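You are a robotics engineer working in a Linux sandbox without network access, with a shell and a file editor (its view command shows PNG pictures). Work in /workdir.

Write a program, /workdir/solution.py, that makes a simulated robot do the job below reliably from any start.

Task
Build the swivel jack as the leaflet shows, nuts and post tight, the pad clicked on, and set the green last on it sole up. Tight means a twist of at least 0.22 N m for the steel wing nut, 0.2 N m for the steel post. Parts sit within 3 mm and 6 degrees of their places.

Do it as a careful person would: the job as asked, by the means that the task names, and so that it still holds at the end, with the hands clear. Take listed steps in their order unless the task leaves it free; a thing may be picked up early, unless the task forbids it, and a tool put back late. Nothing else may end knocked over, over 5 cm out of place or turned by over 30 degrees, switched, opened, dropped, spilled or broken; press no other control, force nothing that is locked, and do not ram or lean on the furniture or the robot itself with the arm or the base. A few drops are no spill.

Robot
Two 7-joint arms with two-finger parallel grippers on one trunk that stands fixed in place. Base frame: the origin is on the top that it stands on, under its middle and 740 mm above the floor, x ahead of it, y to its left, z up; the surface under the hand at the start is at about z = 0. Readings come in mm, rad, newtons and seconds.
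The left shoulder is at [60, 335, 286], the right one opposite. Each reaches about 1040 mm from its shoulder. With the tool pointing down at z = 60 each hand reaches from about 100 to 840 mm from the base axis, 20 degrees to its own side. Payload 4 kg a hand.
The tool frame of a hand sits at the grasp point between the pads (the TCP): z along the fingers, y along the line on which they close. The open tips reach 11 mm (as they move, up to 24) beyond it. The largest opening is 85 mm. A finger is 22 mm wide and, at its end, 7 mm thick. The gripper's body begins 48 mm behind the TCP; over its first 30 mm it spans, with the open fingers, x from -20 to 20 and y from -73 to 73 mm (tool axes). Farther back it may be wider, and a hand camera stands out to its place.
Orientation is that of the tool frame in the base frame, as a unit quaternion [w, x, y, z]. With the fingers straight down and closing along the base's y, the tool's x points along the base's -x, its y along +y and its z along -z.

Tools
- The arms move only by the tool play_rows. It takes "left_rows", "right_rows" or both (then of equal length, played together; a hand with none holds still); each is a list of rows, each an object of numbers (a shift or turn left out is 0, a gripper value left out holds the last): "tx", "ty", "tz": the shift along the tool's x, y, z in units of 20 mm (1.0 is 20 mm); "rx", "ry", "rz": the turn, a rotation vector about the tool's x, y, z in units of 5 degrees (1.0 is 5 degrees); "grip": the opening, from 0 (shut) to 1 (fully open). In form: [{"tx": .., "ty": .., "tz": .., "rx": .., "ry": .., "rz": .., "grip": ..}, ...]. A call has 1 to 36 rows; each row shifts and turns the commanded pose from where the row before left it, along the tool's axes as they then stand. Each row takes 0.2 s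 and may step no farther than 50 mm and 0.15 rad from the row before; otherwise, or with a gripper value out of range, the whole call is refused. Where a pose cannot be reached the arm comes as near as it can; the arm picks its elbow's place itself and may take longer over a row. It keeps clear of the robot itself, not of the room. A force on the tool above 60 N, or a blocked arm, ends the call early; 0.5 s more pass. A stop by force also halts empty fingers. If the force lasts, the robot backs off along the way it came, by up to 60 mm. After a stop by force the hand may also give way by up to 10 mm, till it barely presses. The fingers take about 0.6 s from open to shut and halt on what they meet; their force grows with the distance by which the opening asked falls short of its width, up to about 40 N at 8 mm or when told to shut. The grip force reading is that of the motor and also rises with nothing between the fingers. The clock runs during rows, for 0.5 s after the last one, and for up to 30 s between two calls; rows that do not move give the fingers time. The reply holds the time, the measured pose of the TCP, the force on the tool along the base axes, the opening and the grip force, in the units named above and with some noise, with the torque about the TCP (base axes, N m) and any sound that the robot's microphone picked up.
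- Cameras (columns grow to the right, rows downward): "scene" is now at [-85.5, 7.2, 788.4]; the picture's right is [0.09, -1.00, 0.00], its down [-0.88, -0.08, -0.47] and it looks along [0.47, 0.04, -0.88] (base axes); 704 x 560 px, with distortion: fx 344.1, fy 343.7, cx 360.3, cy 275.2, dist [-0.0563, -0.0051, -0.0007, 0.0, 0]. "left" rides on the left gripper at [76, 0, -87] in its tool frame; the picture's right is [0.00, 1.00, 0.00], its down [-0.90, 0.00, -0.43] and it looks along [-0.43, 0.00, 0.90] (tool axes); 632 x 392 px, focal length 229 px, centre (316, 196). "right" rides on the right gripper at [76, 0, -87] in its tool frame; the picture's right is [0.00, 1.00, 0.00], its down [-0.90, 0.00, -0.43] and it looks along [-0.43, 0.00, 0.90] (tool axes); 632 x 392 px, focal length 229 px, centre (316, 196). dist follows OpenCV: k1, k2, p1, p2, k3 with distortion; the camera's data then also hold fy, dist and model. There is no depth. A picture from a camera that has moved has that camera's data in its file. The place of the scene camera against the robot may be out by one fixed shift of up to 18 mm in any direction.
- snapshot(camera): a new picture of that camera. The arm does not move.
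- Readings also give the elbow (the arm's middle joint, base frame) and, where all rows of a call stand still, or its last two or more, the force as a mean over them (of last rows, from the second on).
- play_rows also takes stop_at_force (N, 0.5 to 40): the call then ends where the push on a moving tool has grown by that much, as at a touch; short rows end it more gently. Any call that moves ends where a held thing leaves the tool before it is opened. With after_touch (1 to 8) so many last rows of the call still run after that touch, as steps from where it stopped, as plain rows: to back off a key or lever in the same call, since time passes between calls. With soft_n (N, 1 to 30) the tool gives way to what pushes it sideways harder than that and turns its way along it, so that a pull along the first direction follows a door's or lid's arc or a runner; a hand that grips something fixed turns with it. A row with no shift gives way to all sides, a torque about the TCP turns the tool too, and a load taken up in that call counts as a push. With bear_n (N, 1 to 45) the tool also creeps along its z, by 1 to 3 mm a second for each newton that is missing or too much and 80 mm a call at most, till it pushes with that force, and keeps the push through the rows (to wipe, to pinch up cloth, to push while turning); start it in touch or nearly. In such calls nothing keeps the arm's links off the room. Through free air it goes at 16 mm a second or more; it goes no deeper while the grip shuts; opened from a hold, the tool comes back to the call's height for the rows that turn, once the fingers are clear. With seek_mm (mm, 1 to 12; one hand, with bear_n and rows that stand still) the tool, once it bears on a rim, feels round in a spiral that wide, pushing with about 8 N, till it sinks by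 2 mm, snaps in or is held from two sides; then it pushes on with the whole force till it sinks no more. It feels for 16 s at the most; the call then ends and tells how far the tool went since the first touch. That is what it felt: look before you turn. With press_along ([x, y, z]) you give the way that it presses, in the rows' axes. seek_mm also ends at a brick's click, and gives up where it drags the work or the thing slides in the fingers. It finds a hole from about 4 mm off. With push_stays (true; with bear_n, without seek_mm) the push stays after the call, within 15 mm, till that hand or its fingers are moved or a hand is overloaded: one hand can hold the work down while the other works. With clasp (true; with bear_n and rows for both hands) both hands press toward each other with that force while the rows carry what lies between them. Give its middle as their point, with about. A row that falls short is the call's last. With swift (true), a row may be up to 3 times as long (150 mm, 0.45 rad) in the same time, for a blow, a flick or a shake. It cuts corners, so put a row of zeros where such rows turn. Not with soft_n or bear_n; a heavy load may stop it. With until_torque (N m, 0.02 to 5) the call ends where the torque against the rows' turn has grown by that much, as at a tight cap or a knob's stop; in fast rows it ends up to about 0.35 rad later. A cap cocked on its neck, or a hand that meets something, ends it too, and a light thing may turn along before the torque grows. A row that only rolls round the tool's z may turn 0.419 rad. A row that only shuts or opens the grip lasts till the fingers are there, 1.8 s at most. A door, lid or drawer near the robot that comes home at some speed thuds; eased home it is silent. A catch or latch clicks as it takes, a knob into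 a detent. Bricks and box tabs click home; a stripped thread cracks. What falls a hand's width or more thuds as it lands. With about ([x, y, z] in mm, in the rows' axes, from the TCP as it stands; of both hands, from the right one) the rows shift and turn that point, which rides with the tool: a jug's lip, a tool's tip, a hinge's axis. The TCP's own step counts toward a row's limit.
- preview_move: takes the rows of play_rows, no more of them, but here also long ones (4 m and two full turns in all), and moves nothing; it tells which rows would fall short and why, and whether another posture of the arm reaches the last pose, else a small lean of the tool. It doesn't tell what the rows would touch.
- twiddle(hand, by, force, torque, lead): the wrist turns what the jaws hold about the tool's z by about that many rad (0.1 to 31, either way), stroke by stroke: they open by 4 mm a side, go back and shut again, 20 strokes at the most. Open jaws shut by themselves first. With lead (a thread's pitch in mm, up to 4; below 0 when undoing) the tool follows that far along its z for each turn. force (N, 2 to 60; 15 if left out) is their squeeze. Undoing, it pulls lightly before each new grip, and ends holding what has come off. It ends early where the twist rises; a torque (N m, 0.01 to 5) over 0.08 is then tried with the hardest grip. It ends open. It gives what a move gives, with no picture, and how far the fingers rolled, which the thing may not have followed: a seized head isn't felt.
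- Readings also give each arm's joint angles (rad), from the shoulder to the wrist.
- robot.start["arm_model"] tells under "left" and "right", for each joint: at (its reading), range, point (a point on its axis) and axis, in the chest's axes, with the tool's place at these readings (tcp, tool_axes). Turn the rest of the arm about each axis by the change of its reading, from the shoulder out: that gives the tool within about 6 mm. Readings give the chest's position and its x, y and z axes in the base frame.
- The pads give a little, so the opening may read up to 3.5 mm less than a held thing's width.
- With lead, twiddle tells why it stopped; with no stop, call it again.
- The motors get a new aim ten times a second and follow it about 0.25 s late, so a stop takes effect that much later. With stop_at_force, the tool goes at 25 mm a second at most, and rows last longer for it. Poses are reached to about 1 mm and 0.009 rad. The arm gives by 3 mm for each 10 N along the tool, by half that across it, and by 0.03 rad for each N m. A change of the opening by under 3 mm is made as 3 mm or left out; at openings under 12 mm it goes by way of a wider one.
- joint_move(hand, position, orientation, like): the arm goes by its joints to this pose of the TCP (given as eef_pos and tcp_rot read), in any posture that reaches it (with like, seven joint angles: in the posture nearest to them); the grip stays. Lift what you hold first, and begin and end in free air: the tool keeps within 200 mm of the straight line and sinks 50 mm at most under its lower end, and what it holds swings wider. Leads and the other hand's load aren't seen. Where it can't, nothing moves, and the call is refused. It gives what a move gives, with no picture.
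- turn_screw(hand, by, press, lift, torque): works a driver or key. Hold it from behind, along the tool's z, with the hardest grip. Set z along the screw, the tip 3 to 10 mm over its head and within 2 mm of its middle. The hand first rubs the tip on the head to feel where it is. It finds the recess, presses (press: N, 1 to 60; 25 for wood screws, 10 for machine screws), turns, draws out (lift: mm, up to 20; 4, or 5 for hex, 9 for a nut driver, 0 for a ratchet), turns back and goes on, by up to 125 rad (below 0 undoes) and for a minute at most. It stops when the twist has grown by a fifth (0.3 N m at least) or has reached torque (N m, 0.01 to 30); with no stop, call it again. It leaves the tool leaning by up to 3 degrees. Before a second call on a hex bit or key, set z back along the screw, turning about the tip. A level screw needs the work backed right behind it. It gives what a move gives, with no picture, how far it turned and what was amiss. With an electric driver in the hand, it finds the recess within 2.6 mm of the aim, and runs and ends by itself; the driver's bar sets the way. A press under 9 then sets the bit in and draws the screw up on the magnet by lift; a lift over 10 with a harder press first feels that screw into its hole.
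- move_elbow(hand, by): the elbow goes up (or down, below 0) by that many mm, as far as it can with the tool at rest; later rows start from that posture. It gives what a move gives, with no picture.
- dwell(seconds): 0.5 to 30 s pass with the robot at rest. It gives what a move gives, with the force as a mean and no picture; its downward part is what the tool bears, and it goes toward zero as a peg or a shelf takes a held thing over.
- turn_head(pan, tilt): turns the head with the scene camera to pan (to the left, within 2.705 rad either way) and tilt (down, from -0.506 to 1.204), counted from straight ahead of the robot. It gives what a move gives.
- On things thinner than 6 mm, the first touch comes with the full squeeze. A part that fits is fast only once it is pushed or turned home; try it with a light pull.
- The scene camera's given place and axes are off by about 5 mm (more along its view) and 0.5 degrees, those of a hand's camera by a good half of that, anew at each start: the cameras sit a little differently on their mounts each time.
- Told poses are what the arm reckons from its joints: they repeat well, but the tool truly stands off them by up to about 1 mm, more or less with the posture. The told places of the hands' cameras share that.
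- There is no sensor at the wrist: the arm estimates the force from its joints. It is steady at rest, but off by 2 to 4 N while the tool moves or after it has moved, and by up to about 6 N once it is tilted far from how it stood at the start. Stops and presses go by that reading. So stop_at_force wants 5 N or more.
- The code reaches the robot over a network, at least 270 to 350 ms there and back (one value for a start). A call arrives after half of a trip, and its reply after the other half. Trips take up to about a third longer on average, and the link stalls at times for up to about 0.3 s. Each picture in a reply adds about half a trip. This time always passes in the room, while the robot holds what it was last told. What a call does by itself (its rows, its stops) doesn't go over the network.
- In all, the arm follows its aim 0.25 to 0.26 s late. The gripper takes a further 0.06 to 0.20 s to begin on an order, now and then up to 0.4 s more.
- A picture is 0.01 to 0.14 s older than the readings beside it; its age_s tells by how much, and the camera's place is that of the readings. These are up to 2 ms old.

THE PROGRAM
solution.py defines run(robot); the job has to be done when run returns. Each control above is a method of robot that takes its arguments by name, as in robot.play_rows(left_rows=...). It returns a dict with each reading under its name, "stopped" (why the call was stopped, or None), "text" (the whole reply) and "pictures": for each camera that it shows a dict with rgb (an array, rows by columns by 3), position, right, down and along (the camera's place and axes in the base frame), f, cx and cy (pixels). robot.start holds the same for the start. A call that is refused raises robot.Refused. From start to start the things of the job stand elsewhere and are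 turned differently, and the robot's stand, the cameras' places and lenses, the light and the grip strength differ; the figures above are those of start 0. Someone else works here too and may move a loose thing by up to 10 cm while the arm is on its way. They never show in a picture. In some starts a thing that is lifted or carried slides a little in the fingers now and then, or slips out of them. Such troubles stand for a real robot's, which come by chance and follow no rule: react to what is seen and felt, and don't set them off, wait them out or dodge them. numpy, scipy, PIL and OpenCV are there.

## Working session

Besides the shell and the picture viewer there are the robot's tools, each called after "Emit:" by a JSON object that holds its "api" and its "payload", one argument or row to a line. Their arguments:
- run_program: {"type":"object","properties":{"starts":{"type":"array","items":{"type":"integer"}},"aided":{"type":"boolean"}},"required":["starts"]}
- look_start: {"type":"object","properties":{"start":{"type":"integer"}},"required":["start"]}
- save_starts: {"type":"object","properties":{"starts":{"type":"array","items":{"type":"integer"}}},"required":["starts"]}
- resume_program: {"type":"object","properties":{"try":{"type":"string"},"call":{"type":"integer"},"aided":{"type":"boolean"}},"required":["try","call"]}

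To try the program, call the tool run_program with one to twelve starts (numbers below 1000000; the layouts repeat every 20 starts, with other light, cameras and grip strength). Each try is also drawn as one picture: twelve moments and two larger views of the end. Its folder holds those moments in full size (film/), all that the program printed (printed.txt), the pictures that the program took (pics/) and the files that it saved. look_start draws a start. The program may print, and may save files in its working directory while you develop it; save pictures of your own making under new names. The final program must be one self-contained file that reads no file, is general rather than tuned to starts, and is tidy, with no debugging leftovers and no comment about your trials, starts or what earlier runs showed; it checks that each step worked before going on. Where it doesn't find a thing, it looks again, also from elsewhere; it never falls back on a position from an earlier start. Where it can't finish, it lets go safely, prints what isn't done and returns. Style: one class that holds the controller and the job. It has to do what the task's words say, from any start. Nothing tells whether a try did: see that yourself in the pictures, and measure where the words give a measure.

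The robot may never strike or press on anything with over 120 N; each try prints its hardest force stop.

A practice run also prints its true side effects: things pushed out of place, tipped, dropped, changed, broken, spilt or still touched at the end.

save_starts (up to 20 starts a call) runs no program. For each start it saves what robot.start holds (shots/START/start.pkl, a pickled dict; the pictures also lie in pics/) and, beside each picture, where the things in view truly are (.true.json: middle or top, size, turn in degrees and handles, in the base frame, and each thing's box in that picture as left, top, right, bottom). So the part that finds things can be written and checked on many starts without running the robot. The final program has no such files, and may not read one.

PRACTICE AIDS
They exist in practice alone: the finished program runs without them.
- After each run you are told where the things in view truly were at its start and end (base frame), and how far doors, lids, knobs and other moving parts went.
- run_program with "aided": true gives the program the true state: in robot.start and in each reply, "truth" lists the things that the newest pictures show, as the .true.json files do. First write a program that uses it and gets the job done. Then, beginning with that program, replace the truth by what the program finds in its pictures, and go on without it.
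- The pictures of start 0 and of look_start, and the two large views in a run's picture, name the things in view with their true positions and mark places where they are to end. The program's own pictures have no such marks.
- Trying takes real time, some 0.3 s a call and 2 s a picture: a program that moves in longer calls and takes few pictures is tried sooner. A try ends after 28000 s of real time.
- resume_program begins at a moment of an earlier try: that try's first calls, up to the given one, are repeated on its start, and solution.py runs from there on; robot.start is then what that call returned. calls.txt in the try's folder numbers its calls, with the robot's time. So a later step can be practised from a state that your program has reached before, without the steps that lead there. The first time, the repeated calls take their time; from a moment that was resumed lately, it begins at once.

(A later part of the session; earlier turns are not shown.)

```bash
cd /workdir; ls; wc -l src/*.py dev/*.py; cat dev/dw.py; cat dev/mk.py; cat dev/harness.py
```

```text
dev
pics
runs
shots
solution.py
src
start0
view
   173 src/a_geo.py
   100 src/b_kit.py
   148 src/c_vis.py
    82 src/d_find.py
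   111 src/e_arm.py
   309 src/g_class.py
   300 src/h_job.py
    42 dev/base.py
    35 dev/cam.py
    24 dev/carve.py
    16 dev/carve2.py
    35 dev/carve3.py
    30 dev/col.py
    36 dev/dims.py
    40 dev/dims2.py
    27 dev/dv.py
    38 dev/dw.py
    68 dev/harness.py
    36 dev/kin.py
     9 dev/mk.py
    16 dev/mont.py
    28 dev/rect.py
    23 dev/t1.py
    18 dev/t2.py
    14 dev/t3.py
    27 dev/t4.py
     5 dev/t5.py
     9 dev/t6.py
    18 dev/t_survey.py
   216 dev/vis.py
  2033 total
import sys,glob,json,pickle,time;sys.path.append('/workdir/dev')
import os; os.chdir('/workdir')
for _f in sorted(glob.glob('/workdir/src/[a-h]_*.py')): exec(compile(open(_f).read(),_f,'exec'))
import cam
np.set_printoptions(suppress=True,precision=2,linewidth=200)
def mkview(p):
    c=cam.load(p); R=np.column_stack([c['right'],c['down'],c['along']]); R=Rotation.from_matrix(R).as_matrix()
    v=Record(name=p,rgb=c['rgb'],T=pose(c['position'],R),f=c['f'],centre=np.array([c['cx']-.5,c['cy']-.5])); v.told=v.T.copy()
    v.tones=cv2.GaussianBlur(np.sqrt(c['rgb'].astype('f4')/255),(0,0),.6)
    free=np.ones(c['rgb'].shape[:2],np.uint8)
    cv2.fillPoly(free,[np.array([[0,392],[0,380],[85,302],[150,285],[212,225],[250,225],[250,270],[228,310],[228,345],[405,345],[405,310],[385,270],[385,225],[430,225],[490,285],[550,300],[632,370],[632,392]])],0)
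    v.free=free>0
    return v
def views(run,cam_): return [mkview(f[:-4]) for f in sorted(glob.glob(f'runs/{run}/pics/*_{cam_}.png'))]
def asc(v): return dict(position=v.T[:3,3],right=v.T[:3,0],down=v.T[:3,1],along=v.T[:3,2],f=v.f,cx=v.centre[0]+.5,cy=v.centre[1]+.5,rgb=v.rgb)
def overlay(v,items,size=300,others=(),pad=1.25,text=None):
    shape,T=items[0]; px,_=project(v,apply(T,shape.corners)); c=(px.min(0)+px.max(0))/2; S=size/(min(700,np.ptp(px,axis=0).max()*pad)+6)
    M=np.array([[S,0,size/2-S*c[0]],[0,S,size/2-S*c[1]]]); im=cv2.warpAffine(v.rgb[:,:,::-1],M,(size,size),flags=cv2.INTER_CUBIC)
    for shape,T in items:
        for p in project(v,apply(T,shape.points[visible_edges(shape,T,v,others)]))[0]:
            q=(p*S+M[:,2]); cv2.circle(im,tuple((q*16).astype(int)),12,(255,0,255),-1,cv2.LINE_AA,4)
    cv2.putText(im,text or getattr(v,'name','').split('/')[-1],(2,10),0,.35,(0,255,255),1)
    return im
def sheet(ims,cols,out='view/a.png'):
    h=max(i.shape[0] for i in ims); w=max(i.shape[1] for i in ims); M=np.zeros((-(-len(ims)//cols)*h,cols*w,3),'u1')
    for k,i in enumerate(ims): M[k//cols*h:k//cols*h+i.shape[0],k%cols*w:k%cols*w+i.shape[1]]=i
    cv2.imwrite(out,M)
def rv(T): return np.r_[T[:3,3],np.degrees(Rotation.from_matrix(T[:3,:3]).as_rotvec())]
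def truth(n):
    T={}
    for f in glob.glob(f'shots/{n%20}/pics/*.true.json'):
        for x in json.load(open(f))['things']: T[(x['name'],tuple(x['centre']))]=x
    return list(T.values())
def truebed(n):
    p=[t for t in truth(n) if t['name']=='brass last pin'][0]['centre']; return pose((p[0]-186.9,p[1]+189.9,12),(0,0,-90))
def near(V,P,n,dmax=300):
    out=[(np.linalg.norm(v.T[:3,3]-P),i) for i,v in enumerate(V) if unhidden(v,P+box((-12,12),(-12,12),(0,)),()).all()]
    return [V[i] for d,i in sorted(out)[:n] if d<dmax]
"""mk.py [script.py [run call]] : builds solution.py; 'final' builds it without the harness"""
import sys,glob
src=''.join(open(f).read() for f in sorted(glob.glob('/workdir/src/[a-h]_*.py')))
if sys.argv[1:]==['final']: out=src+open('/workdir/src/z_run.py').read()
else:
    out=src+open('/workdir/dev/harness.py').read()
    out+=open(sys.argv[1]).read() if len(sys.argv)>1 else 'def script(J,P): J.build()\n'
    out+='RESUME=%r\n'%(None if len(sys.argv)<3 else (int(sys.argv[3]),open(f'/workdir/runs/{sys.argv[2]}/state_{sys.argv[3]}.pkl','rb').read()),)
open('/workdir/solution.py','w').write(out); compile(out,'s','exec')

# ---- dev harness
import pickle, time, traceback, sys
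np.set_printoptions(suppress=True, precision=1, linewidth=220)
def rv(T): return np.r_[T[:3,3],np.degrees(Rotation.from_matrix(T[:3,:3]).as_rotvec())]
class Proxy:
    def __init__(s, robot, base=0):
        s.r=robot; s.start=robot.start; s.Refused=robot.Refused; s.n=base; s.rec=[s.strip(robot.start)]; s.f=open('log.txt','w'); s.t=robot.start.get('time_s',0); s.cpu=time.process_time()
    def strip(s,o): return {k:({c:{a:b for a,b in p.items() if a!='rgb'} for c,p in v.items()} if k=='pictures' else v) for k,v in o.items()}
    def log(s,*a): print(*a,file=s.f,flush=True)
    def __getattr__(s,name):
        def f(**kw):
            cpu=time.process_time()-s.cpu
            try: o=getattr(s.r,name)(**kw)
            except s.Refused as e: s.log('REFUSED',name,e); s.rec.append(str(e)); raise
            s.rec.append(s.strip(o)); s.cpu=time.process_time()
            s.n+= name!='preview_move' or 0
            h=kw.get('hand') or ('left' if 'left_rows' in kw else 'right'); opt={k:(len(v) if k.endswith('rows') else v) for k,v in kw.items() if k not in('position','orientation','like','press_along')}
            if h+'_eef_pos' in o:
                s.t=o['time_s']; extra=[l for l in o['text'].split('\n') if not l.startswith(('left','right','time_s','chest','head','truth'))]
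                s.log(f"#{s.n} t{s.t:.1f} c{cpu:.1f} {name} {opt} p{o[h+'_eef_pos']} F{o[h+'_wrist_force']} M{o[h+'_moment']} w{o[h+'_gripper_width']} g{o[h+'_grasp_force']} q{np.round(o[h+'_joint angles'],1).tolist()}",' '.join(extra)[:330])
            else: s.log(f"#{s.n} c{cpu:.1f} {name} {opt}", o['text'][:200].replace('\n',' ') if name!='snapshot' and 'every row is in' not in o['text'] else '')
            return o
        return f
def state_of(J):
    def th(t): return {k:v for k,v in vars(t).items() if k not in('shape','views')}
    return dict(mount=J.mount,wood=J.wood,home=J.fixtures[-1][1],things=[th(t) for t in J.things])
def restore(J,st):
    J.mount,J.wood=st['mount'],st['wood']; J.set_out(st['home']); J.things=[Record(**t,shape=KINDS.get(t['name'],BED),views=[]) for t in st['things']]; J.bed=J.things[0]
    for t in J.things:
        if t.hand: J.held[t.hand]=t
def brief(x):
    if isinstance(x,np.ndarray) and x.shape==(4,4): return str(rv(x))
    if isinstance(x,Record):
        if hasattr(x,'name') and hasattr(x,'T'): return f"<{x.name} {rv(x.T)} s{getattr(x,'score',0):.2f}>"
        if hasattr(x,'grip'): return f"<plan {x.hand} c{x.cost:.1f} at{rv(x.at)[:3]} lean{tilt_of(x.grip@pose(turn=(0,180,0))):.0f} slant{tilt_of(x.at@pose(turn=(0,180,0))):.0f} open{x.opening}>"
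        return '.'
    if isinstance(x,(float,np.floating)): return f'{x:.2f}'
    if isinstance(x,(list,tuple)): return '['+' '.join(map(brief,x[:4]))+']'
    return str(x)[:40]
def instrument(J,P):
    def wrap(name):
        g=getattr(J,name)
        def f(*a,**k):
            before={id(t):(t.T,getattr(t,'in_hand',None)) for t in J.things}; bed=J.bed.T if J.bed else None
            r=g(*a,**k); extra=''
            if name=='regard':
                t=J.held[a[0]]; o=before[id(t)][1]; extra=f"moved {t.in_hand[:3,3]-o[:3,3]} turn {o[:3,:3]@turn_between(o,t.in_hand)} sup {edge_support(t.shape,J.tool(a[0])@t.in_hand,[a[1]]):.2f}"
            if name=='refit': extra=' '.join(f"{t.name} {t.T[:3,3]-before[id(t)][0][:3,3]} yaw{yaw_between(before[id(t)][0],t.T):.2f} sup{edge_support(t.shape,t.T,[a[0]],J.obstacles(t)):.2f}" for t in [J.bed]+[p for p in a[1] if p is not J.bed])
            if name=='confirm': extra=f"by {a[0].T[:3,3]-before[id(a[0])][0][:3,3]}"
            if name=='spot': extra=' '.join(brief(t) for t in J.things if id(t) not in before)
            if name!='spot' or extra: P.log('   ',name,' '.join(map(brief,a)) if name not in('refit','spot') else '','->',brief(r),extra)
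            if name in STEPS: pickle.dump(state_of(J),open(f'state_{P.n}.pkl','wb')); P.log('=====',name,brief(a[0]) if a else '',f'done at call {P.n} t {P.t}')
            return r
        setattr(J,name,f)
    for name in TRACED+STEPS:
        if hasattr(J,name): wrap(name)
STEPS=['survey','fit_part','screw_on']
TRACED=['spot','confirm','approach','take','regard','refit','aim','lower','feel_in','seated','swing','hand_over','tighten','stage']
def run(robot):
    P=Proxy(robot,RESUME[0] if RESUME else 0); J=JackBuilder(P); instrument(J,P)
    try:
        if RESUME: restore(J,pickle.loads(RESUME[1]))
        script(J,P)
    except Exception:
        P.log(traceback.format_exc()); print(traceback.format_exc()[-300:])
    finally:
        pickle.dump(state_of(J),open(f'state_{P.n}.pkl','wb')); pickle.dump(P.rec,open('replies.pkl','wb')); P.log('end',P.n,'cpu',time.process_time())
```

```bash
cd /workdir; cat src/a_geo.py src/b_kit.py
```

```text
"""Builds the swivel jack of the leaflet and sets the green last on it, sole up.

Every part has a small solid model. The hand cameras find the parts by colour and measure them by
fitting the models' edges; grips are chosen by checking reach and clearance at both ends of a carry.
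Lengths are in mm, angles in degrees, and poses are 4x4 matrices in the robot's base frame.
"""
import os
from functools import lru_cache
from itertools import islice, product
from types import SimpleNamespace as Record

os.environ.setdefault("OPENBLAS_NUM_THREADS", "1")

import cv2
import numpy as np
from scipy.spatial import ConvexHull
from scipy.spatial.transform import Rotation

UP = np.array([0.0, 0.0, 1.0])
HANDS = ("left", "right")


# ---------------------------------------------------------------- poses

def unit(v):
    return v / np.maximum(np.linalg.norm(v, axis=-1, keepdims=True), 1e-9)


def pose(at=(0, 0, 0), turn=(0, 0, 0)):
    """A pose from a place and a rotation vector or a rotation matrix."""
    out = np.eye(4)
    out[:3, 3] = at
    out[:3, :3] = turn if np.ndim(turn) == 2 else cv2.Rodrigues(np.radians(np.array(turn, float)))[0]
    return out


def spin(angle):
    return pose(turn=(0, 0, angle))


def inverse(T):
    return pose(-T[:3, :3].T @ T[:3, 3], T[:3, :3].T)


def apply(T, points):
    return np.asarray(points, float) @ T[:3, :3].T + T[:3, 3]


def shifted(T, by):
    return pose(T[:3, 3] + by, T[:3, :3])


def twisted(T, shift, turn, centre):
    """T turned about a point and then shifted."""
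    return pose(centre + shift, turn) @ shifted(T, -centre)


def turn_between(A, B):
    """The rotation vector, in A's axes, that leads from A to B."""
    return np.degrees(Rotation.from_matrix(A[:3, :3].T @ B[:3, :3]).as_rotvec())


def gap(A, B):
    return np.linalg.norm(A[:3, 3] - B[:3, 3]), np.linalg.norm(turn_between(A, B))


def tip_over(a, b):
    """The shortest rotation vector that takes direction a to direction b."""
    axis = np.cross(a, b)
    return unit(axis) * np.degrees(np.arctan2(np.linalg.norm(axis), np.dot(a, b)))


def tilt_of(T):
    return np.degrees(np.arccos(np.clip(T[2, 2], -1, 1)))


def heading(v):
    return np.degrees(np.arctan2(v[1], v[0]))


def pointing_down(yaw, lean=0.0):
    """The tool upright, then leaned about the line on which the fingers close."""
    return spin(yaw) @ pose(turn=(0, 180 - lean, 0))


# ---------------------------------------------------------------- solid models

def disc(r, x=0.0, y=0.0, sides=24):
    a = np.arange(sides) * 2 * np.pi / sides
    r = r / np.cos(np.pi / sides) ** 0.7
    return np.c_[x + r * np.cos(a), y + r * np.sin(a)]


def prism(outlines, low, high):
    outline = np.vstack(outlines)
    return np.vstack([np.c_[outline, np.full(len(outline), z)] for z in (low, high)])


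def turned(*profile, x=0.0, y=0.0, sides=24):
    return np.vstack([np.c_[disc(r, x, y, sides), np.full(sides, z)] for r, z in profile])


def box(xs, ys, zs):
    return np.array(list(product(xs, ys, zs)), float)


def slab(length, width, height, corner):
    return prism([disc(corner, i * (length / 2 - corner), j * (width / 2 - corner), 12)
                  for i in (-1, 1) for j in (-1, 1)], 0, height)


def solid(colour, points):
    hull = ConvexHull(points)
    return Record(colour=colour, hull=hull, corners=hull.points[hull.vertices],
                  planes=np.unique(hull.equations.round(4), axis=0))


def distance_to(piece, points):
    """How far the points lie outside a convex piece at the least; below zero inside it."""
    return (points @ piece.planes[:, :3].T + piece.planes[:, 3]).max(-1)


def edge_samples(a, b, first, second, sharp, step):
    count = max(1, round(np.linalg.norm(b - a) / step))
    return [[*(a + (b - a) * (t + 0.5) / count), *(b - a) / count, *first, *second, sharp] for t in range(count)]


def model(pieces, holes=(), marks=(), step=2.0):
    """A shape of convex pieces (colour, points), holes (x, y, radius, low, high) and printed outlines."""
    solids, rows = [solid(*piece) for piece in pieces], []
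    for piece in solids:
        hull, mine = piece.hull, []
        for i, around in enumerate(hull.neighbors):
            for k, j in enumerate(around):
                first, second = hull.equations[[i, j], :3]
                if i < j and first @ second < 0.9999:
                    ends = hull.points[np.delete(hull.simplices[i], k)]
                    mine += edge_samples(*ends, first, second, first @ second < 0.6, step)
        mine = np.array(mine)
        for other in solids:
            if other is not piece:
                mine = mine[distance_to(other, mine[:, :3]) > 0.05]
        rows += list(mine)
    lines = [(disc(r, x, y, 16), z, side) for x, y, r, low, high in holes
             for z, side in ((low, -UP), (high, UP)) if z is not None]
    for outline, z, side in lines + [(outline, z, UP) for outline, z in marks]:
        outline = np.c_[outline, np.full(len(outline), z)]
        for a, b in zip(outline, np.roll(outline, 1, 0)):
            rows += edge_samples(a, b, side, side, True, step)
    rows, corners = np.array(rows, float), np.vstack([piece.corners for piece in solids])
    middle = (corners.min(0) + corners.max(0)) / 2
    return Record(solids=solids, holes=holes, points=rows[:, :3], tangents=rows[:, 3:6], first=rows[:, 6:9],
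                  second=rows[:, 9:12], sharp=rows[:, 12] > 0, corners=corners, middle=middle,
                  radius=np.linalg.norm(corners - middle, axis=1).max(), skin=np.vstack([corners, rows[:, :3]]))


def clearance(shape, T, others, enough=10.0):
    """The least gap between a shape and the bench or the other (shape, pose) pairs, up to `enough`."""
    points, back = apply(T, shape.skin), inverse(T)
    low, high = points.min(0), points.max(0)
    least = min(enough, low[2])
    for other, place in others:
        corners = apply(place, other.corners)
        start, end = corners.min(0) - enough, corners.max(0) + enough
        if (start < high).all() and (end > low).all():
            close = apply(inverse(place), points[((points > start) & (points < end)).all(1)])
            corners = apply(back, corners[((corners > low - enough) & (corners < high + enough)).all(1)])
            for pieces, inside in ((other.solids, close), (shape.solids, corners)):
                if len(inside):
                    least = min(least, *(distance_to(piece, inside).min() for piece in pieces))
    return least


# ---------------------------------------------------------------- the kit

WOOD, GREY, TEAL, GREEN, GOLD, BROWN, RED = range(7)
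UPRIGHT, LYING, UPSIDE_DOWN = (0, 0, 0), (0, 90, 0), (0, 180, 0)
SPINDLE, STUD, INDEX, ROD = -70, 53, 18, 70


def kind(shape, grips=(), rests=(UPRIGHT,), period=0, reversible=False):
    """A sort of part. A grip is (x, low, high, width, yaw): an upright line that the pads can hold.

    The part looks the same again after `period` degrees about its z; 0 means that it is round,
    and it is then gripped from any side. A reversible part is the same either way up.
    """
    shape.grips, shape.rests, shape.period, shape.reversible = grips, rests, period, reversible
    shape.colour = shape.solids[0].colour
    return shape


def tube(colour, outer, inner, height, rests=(UPRIGHT,)):
    shape = model([(colour, turned((outer, 0), (outer, height)))], [(0, 0, inner, 0, height)])
    return kind(shape, [(0, 0, height, 2 * outer, 0)], rests, reversible=True)


def last_shape():
    """The last on its sole with the toe along x: level slices of the heel, upright ones of the forefoot."""
    def heel(z, back, front, wide, fullness):
        around = disc(1, sides=28)
        x, y = (np.sign(around) * np.abs(around) ** (2 / fullness)).T
        return np.c_[(back + front) / 2 + (front - back) / 2 * x, wide * y, np.full(28, z)]

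    def forefoot(x, wide, low, high):
        side = (0.86, 0), (0.97, 0.1), (1, 0.3), (0.92, 0.55), (0.72, 0.8), (0.35, 0.97)
        return [(x, sign * wide * y, low + (high - low) * z) for y, z in side for sign in (-1, 1)]

    rear = [heel(*row) for row in ((0, -106, 0, 27.5, 3), (12, -112, -4, 29.5, 2.8), (38, -111, 5, 28, 2.5),
                                   (65, -105, 3, 25, 2.2), (90, -100, -7.5, 21.5, 2))]
    neck = [heel(z, -101, -7.5, 21.5, 2) for z in (85, LAST_HEIGHT)]
    front = [forefoot(*row) for row in (
        (-50, 28, 0, 65), (-20, 32, 0, 72), (0, 35, 0, 71), (16, 36.5, 0, 57), (32, 39.5, 0, 46), (48, 40, 0, 42),
        (64, 39, 0, 38), (80, 34.5, 1, 34), (95, 25.5, 5, 30.5), (105, 17.5, 5, 27), (111.5, 4, 7, 19))]
    pieces = rear, neck, front[:3], front[2:5], front[4:]
    return model([(GREEN, np.vstack(piece)) for piece in pieces], [(LAST_HOLE, 0, 5.5, None, LAST_HEIGHT)], step=3)


LAST_HOLE, LAST_HEIGHT = -65.5, 109
WING = [(7, 2), (15.5, 8), (19, 15), (18.5, 19.5), (15, 21), (12, 19.5), (7.5, 10)]
BED = kind(model(
    [(GREY, slab(250, 140, 10, 2))]
    + [(GREY, turned((4, 10), (4, 35), (3.2, 36), x=SPINDLE, y=y)) for y in (-STUD, STUD)]
    + [(GREY, turned((3, 10), (3, 21), (2, 22), x=INDEX, y=y)) for y in (-38, 38)],
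    marks=[([(45, -65), (116, -65), (116, -50.5), (45, -50.5)], 10)], step=3), period=360)
KINDS = {
    "last": kind(last_shape(), [(-50, 86, 109, 43, 0)], period=360),
    "swivel arm": kind(model(
        [(TEAL, prism([disc(20), disc(15, 140)], 0, 14)), (GREY, turned((5, 14), (5, 100), (3.5, 102), x=140))],
        [(0, 0, 8.4, 0, 14), (88, 0, 4.2, 0, 14)]), [(64, 0, 14, 35.5, 0)], period=360),
    "spindle foot": kind(model(
        [(TEAL, prism([disc(15, 0, -STUD), box((-26, 26), (-11, 11), (0,))[:, :2], disc(15, 0, STUD)], 0, 10)),
         (TEAL, turned((20, 10), (20, 18))), (GREY, turned((8, 18), (8, 46.5), (6.5, 48))),
         (GREY, turned((4, 48), (4, 56), (3.2, 57)))],
        [(0, y, 4.5, 0, 10) for y in (-STUD, STUD)]), [(0, 0, 10, 52, 90)], period=180),
    "saddle": kind(model(
        [(TEAL, turned((12.5, 0), (12.5, 12))), (TEAL, turned((18, 12), (18, 16))),
         (TEAL, turned((5.75, 16), (5.75, 22)))], [(0, 0, 5.5, 0, None)]), [(0, 11, 17, 36, 0)]),
    "pad": kind(model([(BROWN, turned((18, 0), (18, 12)))], [(0, 0, 5.5, 0, None)]), [(0, 0, 12, 36, 0)]),
    "index pin": kind(model(
        [(RED, turned((6.75, 38), (9, 44), (9, 50), (7, 52))), (RED, turned((8, 30), (8, 33), (6.75, 38))),
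         (GREY, turned((3, 0), (4, 1.5), (4, 30)))]), [(0, 42, 52, 18, 0)], (LYING, UPRIGHT)),
    "bearing ring": tube(GOLD, 20, 8.4, 8),
    "spacer": tube(GOLD, 12.5, 5.5, 10),
    "brass pin": kind(model([(GOLD, turned((4.2, 0), (5, 1), (5, 41), (4.2, 42)))]), [(0, 22, 42, 10, 0)],
                      (UPRIGHT, LYING), reversible=True),
    "index block": kind(model(
        [(GREY, slab(24, 100, 26, 3))],
        [(0, y, 3.2 if abs(y) > 20 else 4.25, 0, 26) for y in (-38, -19, 0, 19, 38)]),
        [(0, 2, 26, 24, 90)], period=180, reversible=True),
    "collar": tube(GREY, 16, 8.5, 8),
    "sleeve": tube(GREY, 11, 5.5, 58, (UPRIGHT, LYING)),
    "post": kind(model([(GREY, turned((12.7, 0), (12.7, 28)))], [(0, 0, 5.25, None, 28), (0, 0, 3.8, 0, None)]),
                 [(0, 6, 28, 25, 0)], (UPRIGHT, LYING)),
    "wing nut": kind(model(
        [(GREY, turned((8.5, 0), (7.5, 10)))]
        + [(GREY, [(sign * x, y, z) for x, z in WING for y in (-1.75, 1.75)]) for sign in (-1, 1)],
        [(0, 0, 3.8, 0, 10)], step=1.5), [(0, 13, 21, 38, 90)], ((90, 0, 0), UPRIGHT), period=180),
    "washer": tube(GREY, 11, 4.3, 4),
}
PAIRS = ("spacer", "wing nut", "washer")

# What surrounds the bed, in the bed's own frame. Parts can rest on the first three.
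BOARD = model([(WOOD, box((-419, 419), (-82.5, 226), (-12, 0)))], step=50)
RACK = model([(WOOD, box((-380, -364), (-46, 45), (0, 8)))], step=50)
HOLDER = model([(WOOD, box((168, 268), (169, 205), (0, 18)))], step=50)
LEAFLET = model([(GREY, [(x, y + back, z) for x in (-225, 228) for y, z in ((234, -12), (379, 240))
                         for back in (0, 60)]), (GREY, box((-900, 900), (420, 500), (-12, 900)))], step=500)
FLANNEL = model([(BROWN, box((434, 700), (-100, 110), (-12, 28)))], step=500)
TRUNK = model([(GREY, turned((52, 0), (52, 130), sides=12)), (GREY, box((-60, 78), (-25, 36), (70, 130))),
               (GREY, turned((40, 130), (40, 800), sides=12))]
              + [(GREY, turned((52, 0), (52, 340), x=60, y=y, sides=12)) for y in (-335, 335)], step=500)
```

```bash
cd /workdir; cat src/c_vis.py src/d_find.py src/e_arm.py
```

```text
# ---------------------------------------------------------------- measuring in pictures

def project(view, points):
    local = (points - view.T[:3, 3]) @ view.T[:3, :3]
    depth = np.maximum(local[..., 2:], 1.0)
    return local[..., :2] / depth * view.f + view.centre, depth[..., 0]


def on_level(view, pixels, z):
    """Where the pixels' rays meet a level plane."""
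    pixels = np.asarray(pixels, float)
    rays = np.concatenate([(pixels - view.centre) / view.f, np.ones_like(pixels[..., :1])], -1) @ view.T[:3, :3].T
    return view.T[:3, 3] + rays * (z - view.T[2, 3]) / np.minimum(rays[..., 2:], -1e-3)


def in_picture(view, points):
    pixel, depth = project(view, points)
    height, width = view.free.shape
    inside = (depth > 20) & (pixel > 3).all(-1) & (pixel < (width - 4, height - 4)).all(-1)
    pixel = np.where(inside[..., None], pixel, 0).round().astype(int)
    return inside & view.free[pixel[..., 1], pixel[..., 0]]


def hidden_by(shape, eye, points):
    hidden = np.zeros(len(points), bool)
    for piece in shape.solids:
        near = points @ piece.planes[:, :3].T + piece.planes[:, 3] + 0.15
        fall = near - (piece.planes[:, :3] @ eye + piece.planes[:, 3] + 0.15)
        t = near / np.where(np.abs(fall) < 1e-9, 1e-9, fall)
        hidden |= np.where(fall > 0, t, 0.0).max(1) < np.where(fall > 0, 1.0, t).min(1)
    return hidden


def unhidden(view, points, others):
    """Which of the points the camera sees past the fingers and the other (shape, pose) pairs."""
    seen, eye = in_picture(view, points), view.T[:3, 3]
    low, high = np.minimum(points.min(0), eye), np.maximum(points.max(0), eye)
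    for shape, T in others:
        corners = apply(T, shape.corners)
        if (corners.min(0) < high).all() and (corners.max(0) > low).all() and seen.any():
            back = inverse(T)
            seen[seen] = ~hidden_by(shape, apply(back, eye), apply(back, points[seen]))
    return seen


def visible_edges(shape, T, view, others=()):
    toward = apply(inverse(T), view.T[:3, 3]) - shape.points
    a, b = (toward * shape.first).sum(1) > 0, (toward * shape.second).sum(1) > 0
    index = np.flatnonzero((a != b) | (shape.sharp & a))
    return index[unhidden(view, apply(T, shape.points[index]), [(shape, T), *others])]


def in_the_way(shape, T, views, others):
    """Those of the others that hide some of the shape in one of the views."""
    points = apply(T, shape.skin[::5])
    ends = np.vstack([points, *(view.T[:3, 3] for view in views)])
    low, high = ends.min(0), ends.max(0)
    return [(other, place) for other, place in others for corners in [apply(place, other.corners)]
            if (corners.min(0) < high).all() and (corners.max(0) > low + 0.5).all() for back in [inverse(place)]
            if any(hidden_by(other, apply(back, view.T[:3, 3]), apply(back, points)).any() for view in views)]


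def match_edges(shape, T, view, index, reach):
    """For each edge sample, the nearest step in the picture across that edge."""
    points = apply(T, shape.points[index])
    pixel, depth = project(view, points)
    along = project(view, points + shape.tangents[index] @ T[:3, :3].T)[0] - pixel
    normal = unit(along)[:, ::-1] * (1, -1)
    offsets = np.arange(-reach - 1, reach + 1.01, 0.5)
    at = (pixel[:, None] + offsets[:, None] * normal[:, None]).astype(np.float32)
    profile = cv2.remap(view.tones, at[..., 0], at[..., 1], cv2.INTER_LINEAR, borderMode=cv2.BORDER_REPLICATE)
    slope = np.linalg.norm(profile[:, 2:] - profile[:, :-2], axis=2)
    left, mid, right = slope[:, :-2], slope[:, 1:-1], slope[:, 2:]
    strength = mid / (mid + 0.03) * ((mid >= left) & (mid >= right))
    best = np.arange(len(index)), (strength * np.exp(-0.5 * (offsets[2:-2] / (0.6 * reach)) ** 2)).argmax(1)
    left, mid, right = left[best], mid[best], right[best]
    miss = offsets[2:-2][best[1]] + 0.25 * np.clip((right - left) / np.maximum(2 * mid - left - right, 1e-6), -1, 1)
    sight = (pixel - view.centre) / view.f
    pull = np.c_[normal, -(normal * sight).sum(1)] * (view.f / depth)[:, None] @ view.T[:3, :3].T
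    return Record(points=points, pull=pull, miss=miss, strength=strength[best] ** 2,
                  length=np.minimum(np.linalg.norm(along, axis=1), 4.0))


def slopes(match, centre):
    """How the matched edges move in the picture with a shift and with a turn about the centre."""
    return np.c_[match.pull, np.radians(np.cross(match.points - centre, match.pull))]


def robust_step(J, matches, reach, prior, moved):
    miss = np.concatenate([m.miss for m in matches])
    trust = np.concatenate([m.strength * m.length for m in matches]) * 0.3
    step = np.zeros(len(moved))
    for _ in range(4):
        weighted = J.T * (trust / (1 + ((miss - J @ step) / (0.25 * reach)) ** 2))
        step = np.linalg.solve(weighted @ J + prior, weighted @ miss - prior @ moved)
    return step


def fit(shape, T, views, slack, reaches=(6, 4, 3, 2, 2), others=(), axes=np.eye(3)):
    """The pose near T whose edges match the views; slack bounds its shifts and turns along the axes."""
    frame = np.kron(np.eye(2), axes)
    prior, moved = frame @ np.diag(1 / np.square(slack)) @ frame.T, np.zeros(6)
    others = in_the_way(shape, T, views, others)
    for reach in reaches:
        centre = apply(T, shape.middle)
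        matches = [match_edges(shape, T, view, index, reach) for view in views
                   for index in [visible_edges(shape, T, view, others)] if len(index)]
        if not matches:
            break
        step = robust_step(np.vstack([slopes(m, centre) for m in matches]), matches, reach, prior, moved)
        moved += step
        T = twisted(T, step[:3], step[3:], centre)
    return T


def edge_support(shape, T, views, others=()):
    """The share of the shape's visible edges that the views show, from 0 to 1."""
    got = total = 0.0
    for view in views:
        index = visible_edges(shape, T, view, others)
        if len(index):
            m = match_edges(shape, T, view, index, 2)
            got += (m.length * m.strength * np.exp(-0.5 * (m.miss / 0.7) ** 2)).sum()
            total += m.length.sum()
    return got / (total + 5)


def calibrate(shape, T, views):
    """How the camera truly sits on its mount, and the pose of a level thing seen in all the views."""
    mount, moved = np.eye(4), np.zeros(12)
    prior = np.diag(1 / np.square([4, 4, 4, 0.4, 0.4, 0.4, 30, 30, 0.02, 0.01, 0.01, 10]))
    for reach in (10, 8, 6, 4, 3, 2, 2, 2):
        blocks, matches = [], []
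        for view in views:
            view.T = view.told @ mount
            index = visible_edges(shape, T, view)
            if len(index) > 20:
                matches.append(match_edges(shape, T, view, index, reach))
                own = -slopes(matches[-1], view.T[:3, 3]) @ np.kron(np.eye(2), view.T[:3, :3])
                blocks.append(np.c_[own, slopes(matches[-1], T[:3, 3])])
        step = robust_step(np.vstack(blocks), matches, reach, prior, moved)
        moved += step
        mount, T = mount @ pose(step[:3], step[3:6]), twisted(T, step[6:9], step[9:], T[:3, 3])
    for view in views:
        view.T = view.told @ mount
    return mount, T


# ---------------------------------------------------------------- finding things by colour

def chroma(rgb):
    tones = np.log(cv2.GaussianBlur(rgb.astype(np.float32), (0, 0), 0.7) + 6)
    return tones[..., ::2] - tones[..., 1:2]


def wood_tint(view):
    """The colour cast of the bench top, which fills most of a view from above."""
    rows, columns = np.nonzero(view.free[::4, ::4])
    spots = on_level(view, 4 * np.c_[columns, rows], 0)
    bench = (np.abs(spots[:, :2] - (300, 100)) < (220, 500)).all(1)
    tints = view.chroma[::4, ::4][rows[bench], columns[bench]]
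    warmth = tints[:, 0] - tints[:, 1]
    return np.median(tints[warmth > np.percentile(warmth, 40)], axis=0)


def colours_of(tints):
    """The colour of each pixel, from its tint against the wood's."""
    red, blue = np.moveaxis(tints, -1, 0)
    return np.select([(red < -0.4) & (red + blue < -0.6), red < -0.27, (blue < -0.27) & (red < 0.3),
                      (red > 0.9) & (blue > -0.3), (red > 0.25) & (blue > -0.15), blue - 0.6 * red > 0.21],
                     [GREEN, TEAL, GOLD, RED, BROWN, GREY], WOOD).astype(np.uint8)


def fill(canvas, pixels, value):
    outline = cv2.convexHull((np.clip(pixels, -2e4, 2e4) * 16).astype(np.int32))
    cv2.fillConvexPoly(canvas, outline, value, shift=4)


def paint(canvas, shape, T, view, corner=(0, 0), value=None):
    """Draws the shape's pieces from the back to the front, each in its colour or all in one value."""
    drawn = [(*project(view, apply(T, piece.corners)), piece.colour) for piece in shape.solids]
    for pixels, depth, colour in sorted(drawn, key=lambda piece: -piece[1].mean()):
        if depth.max() > 1:
            fill(canvas, pixels - corner, colour if value is None else value)


def colour_match(shape, T, view, evidence, reach=0):
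    """How well the shape's outline fits the evidence of its colour, and the best shift in pixels."""
    corners = apply(T, shape.corners)
    pixels = project(view, corners)[0]
    corner, size = np.floor(pixels.min(0)) - 5, np.ceil(np.ptp(pixels, axis=0)).astype(int) + 11
    if size.max() > 700:
        return 0.0, np.zeros(2)
    drawn = np.zeros(size[::-1], np.uint8)
    paint(drawn, shape, T, view, corner)
    inside, covered = (drawn == shape.colour).astype(np.float32), (drawn > 0).astype(np.uint8)
    if shape.colour == GREY:  # steel mirrors the wood except where it faces up
        top = np.full(size[::-1], 0.15, np.float32)
        fill(top, pixels[corners[:, 2] > corners[:, 2].max() - 9 * np.sin(np.radians(tilt_of(T))) - 1] - corner, 1)
        inside *= top
    for x, y, radius, low, high in shape.holes:
        z = high if T[2, 2] > 0 else low
        if z is not None:
            fill(inside, project(view, apply(T, turned((radius, z), x=x, y=y, sides=12)))[0] - corner, 0)
    around = cv2.dilate(covered, np.ones((7, 7), np.uint8)) > covered
    stencil = (inside / max(inside.sum(), 1) - around / max(around.sum(), 1)).astype(np.float32)
    window = cv2.warpAffine(evidence, np.c_[np.eye(2), reach - corner], tuple(size + 2 * reach),
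                            flags=cv2.INTER_NEAREST, borderValue=0.3)
    _, best, _, at = cv2.minMaxLoc(cv2.matchTemplate(window, stencil, cv2.TM_CCORR))
    return max(best, 0.0), np.array(at, float) - reach


def evidence_of(view, colour, others):
    """1 where the view shows the colour, 0 where not, and a little where other things are in the way."""
    covered = (~view.free).astype(np.uint8)
    for shape, T in others:
        if shape.solids[0].colour != WOOD:
            paint(covered, shape, T, view, value=1)
    covered = cv2.dilate(covered, np.ones((3, 3), np.uint8)) > 0
    return np.where(covered, 0.3, view.colours == colour).astype(np.float32)


def blobs(view, evidence):
    """Patches of the colour, as their pixel and their area in mm2 on the bench."""
    mask = cv2.morphologyEx((evidence > 0.5).astype(np.uint8), cv2.MORPH_OPEN, np.ones((2, 2), np.uint8))
    _, _, stats, centres = cv2.connectedComponentsWithStats(cv2.dilate(mask, np.ones((3, 3), np.uint8)))
    depth = project(view, on_level(view, centres[1:], 20))[1]
    return zip(centres[1:], stats[1:, cv2.CC_STAT_AREA] * (depth / view.f) ** 2)


# ---------------------------------------------------------------- the arms and hands

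SHOULDERS = {"left": np.array([60.0, 335.0, 286.0]), "right": np.array([60.0, -335.0, 286.0])}
UPPER_ARM, FOREARM, WRIST = 420.8, 314.4, 309.5
JOINT_RANGE = np.array([[-3.05, -2.19, -3.05, 0.04, -3.05, -2.04, -3.05], [3.05, 2.19, 3.05, 2.53, 3.05, 2.04, 3.05]])
CAMERA = np.array([76.0, 0.0, -87.0])
FULLY_OPEN = 85.0


def finger_tip(width):
    """How far the tips reach beyond the TCP at this opening."""
    return np.sqrt(57.15 ** 2 - (width / 2 - 5.8) ** 2) - 32.8


@lru_cache(maxsize=None)
def hand_model(width):
    half, tip, knuckle = width / 2, finger_tip(width), 65 + width / 8.5
    finger = [(half, tip), (half + 7, tip), (half + 13, tip - 30), (half, tip - 38)]
    links = [(half + 3, tip - 38), (half + 16, tip - 28), (half + 35, tip - 40), (knuckle, -57), (knuckle, -85),
             (12, -85), (12, -60)]
    pieces = [[(x, side * y, z) for y, z in outline for x in (-thick, thick)]
              for outline, thick in ((finger, 11), (links, 20)) for side in (-1, 1)]
    pieces += [np.vstack([box((-20, 20), (-42, 42), (-47,)), turned((42, -66), (42, -160), sides=12)]),
               turned((50, -160), (50, -360), sides=12), box((44, 102), (-19, 19), (-130, -72)),
               box((-60, -30), (-28, 28), (-118, -68)), box((30, 85), (-49, 49), (-162, -124))]
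    shape = model([(GREY, piece) for piece in pieces], step=9)
    shape.in_view = Record(solids=shape.solids[:5])
    return shape


def hand_shape(width):
    return hand_model(int(np.clip(round(width), 0, FULLY_OPEN)))


def euler_pairs(M):
    """Both z-y-z angle triples of each rotation."""
    a, c = np.arctan2(M[:, 1, 2], M[:, 0, 2]), np.arctan2(M[:, 2, 1], -M[:, 2, 0])
    b = np.arccos(np.clip(M[:, 2, 2], -1, 1))
    both = np.stack([np.c_[a, b, c], np.c_[a + np.pi, -b, c + np.pi]], 1)
    return (both + np.pi) % (2 * np.pi) - np.pi


def postures(hand, T):
    """Joint angles that put the tool at T, each with a strain that grows toward limits and a low elbow."""
    span = T[:3, 3] - WRIST * T[:3, 2] - SHOULDERS[hand]
    length = np.linalg.norm(span)
    if not 252 < length < UPPER_ARM + FOREARM - 12:
        return np.zeros((1, 7)), np.array([np.inf])
    way, swivel = span / length, np.radians(np.arange(-60.0, 61, 15))[:, None]
    along = (UPPER_ARM ** 2 - FOREARM ** 2 + length ** 2) / (2 * length)
    high = unit(UP - way * way[2])
    out = np.cos(swivel) * high + np.sin(swivel) * np.cross(way, high)
    elbow = way * along + np.sqrt(UPPER_ARM ** 2 - along ** 2) * out
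    upper, fore, hinge = elbow / UPPER_ARM, (span - elbow) / FOREARM, np.cross(out, way)
    first, second = (np.stack([np.cross(hinge, link), hinge, link], -1) for link in (upper, fore))
    joints = np.zeros((len(swivel), 2, 2, 7))
    joints[..., :3] = euler_pairs(first)[:, :, None]
    joints[..., 3] = np.arccos(upper[0] @ fore[0])
    joints[..., 4:] = euler_pairs(second.transpose(0, 2, 1) @ (T[:3, :3] * (-1, -1, 1)))[:, None]
    side = 1 if hand == "left" else -1
    joints = joints.reshape(-1, 7) * (-side, 1, side, 1, side, 1, side)
    room = np.minimum(joints - JOINT_RANGE[0], JOINT_RANGE[1] - joints)
    strain = (10 * np.maximum(0, 0.5 - room - 0.25 * np.eye(7)[3]) ** 2).sum(1) + np.repeat(swivel ** 2, 4)
    strain += 2 * np.maximum(0, np.abs(joints[:, [2, 4]]) - 1.4).sum(1)
    return joints, np.where(room.min(1) > 0.03, strain, np.inf)


def strain_at(hand, *poses):
    return max(postures(hand, T)[1].min() for T in poses)


def wrapped(angle):
    return (angle + 180) % 360 - 180


def yaw_between(A, B):
    """The turn about the vertical that brings A nearest to B."""
    R = B[:3, :3] @ A[:3, :3].T
    return np.degrees(np.arctan2(R[1, 0] - R[0, 1], R[0, 0] + R[1, 1]))


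def bearing(hand, T):
    return heading(T[:3, 3] - WRIST * T[:3, 2] - SHOULDERS[hand])


def winding(hand, T):
    """About how far the wrist is rolled from the middle of its range, where the camera faces outward."""
    return wrapped(yaw_between(pointing_down(180), T) - bearing(hand, T))


def between(A, B, step=45.0, turn_step=8.0, yaw=None):
    """Poses from A (left out) to B on a straight line, turning by `yaw` about the vertical on the way."""
    yaw = yaw_between(A, B) if yaw is None else yaw
    rest, shift = turn_between(spin(yaw) @ A, B), B[:3, 3] - A[:3, 3]
    count = max(1, int(np.ceil(max(np.linalg.norm(shift) / step, (abs(yaw) + np.linalg.norm(rest)) / turn_step))))
    return [pose(A[:3, 3] + t * shift, (spin(t * yaw) @ A @ pose(turn=t * rest))[:3, :3])
            for t in np.arange(1, count + 1) / count]


def rows_through(poses):
    """The rows of play_rows that lead from the first pose through the others."""
    steps = [np.r_[(inverse(A) @ B)[:3, 3] / 20, turn_between(A, B) / 5] for A, B in zip(poses, poses[1:])]
    return [dict(zip(("tx", "ty", "tz", "rx", "ry", "rz"), step.round(5).tolist())) for step in steps]


def viewing(point, yaw, lean, distance):
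    """The tool's pose from which its camera sees the point well clear of the fingers."""
    T = pointing_down(yaw, lean)
    return shifted(T, point - apply(T, CAMERA + distance * unit(np.array([-0.25, 0.0, 1.0]))))
```

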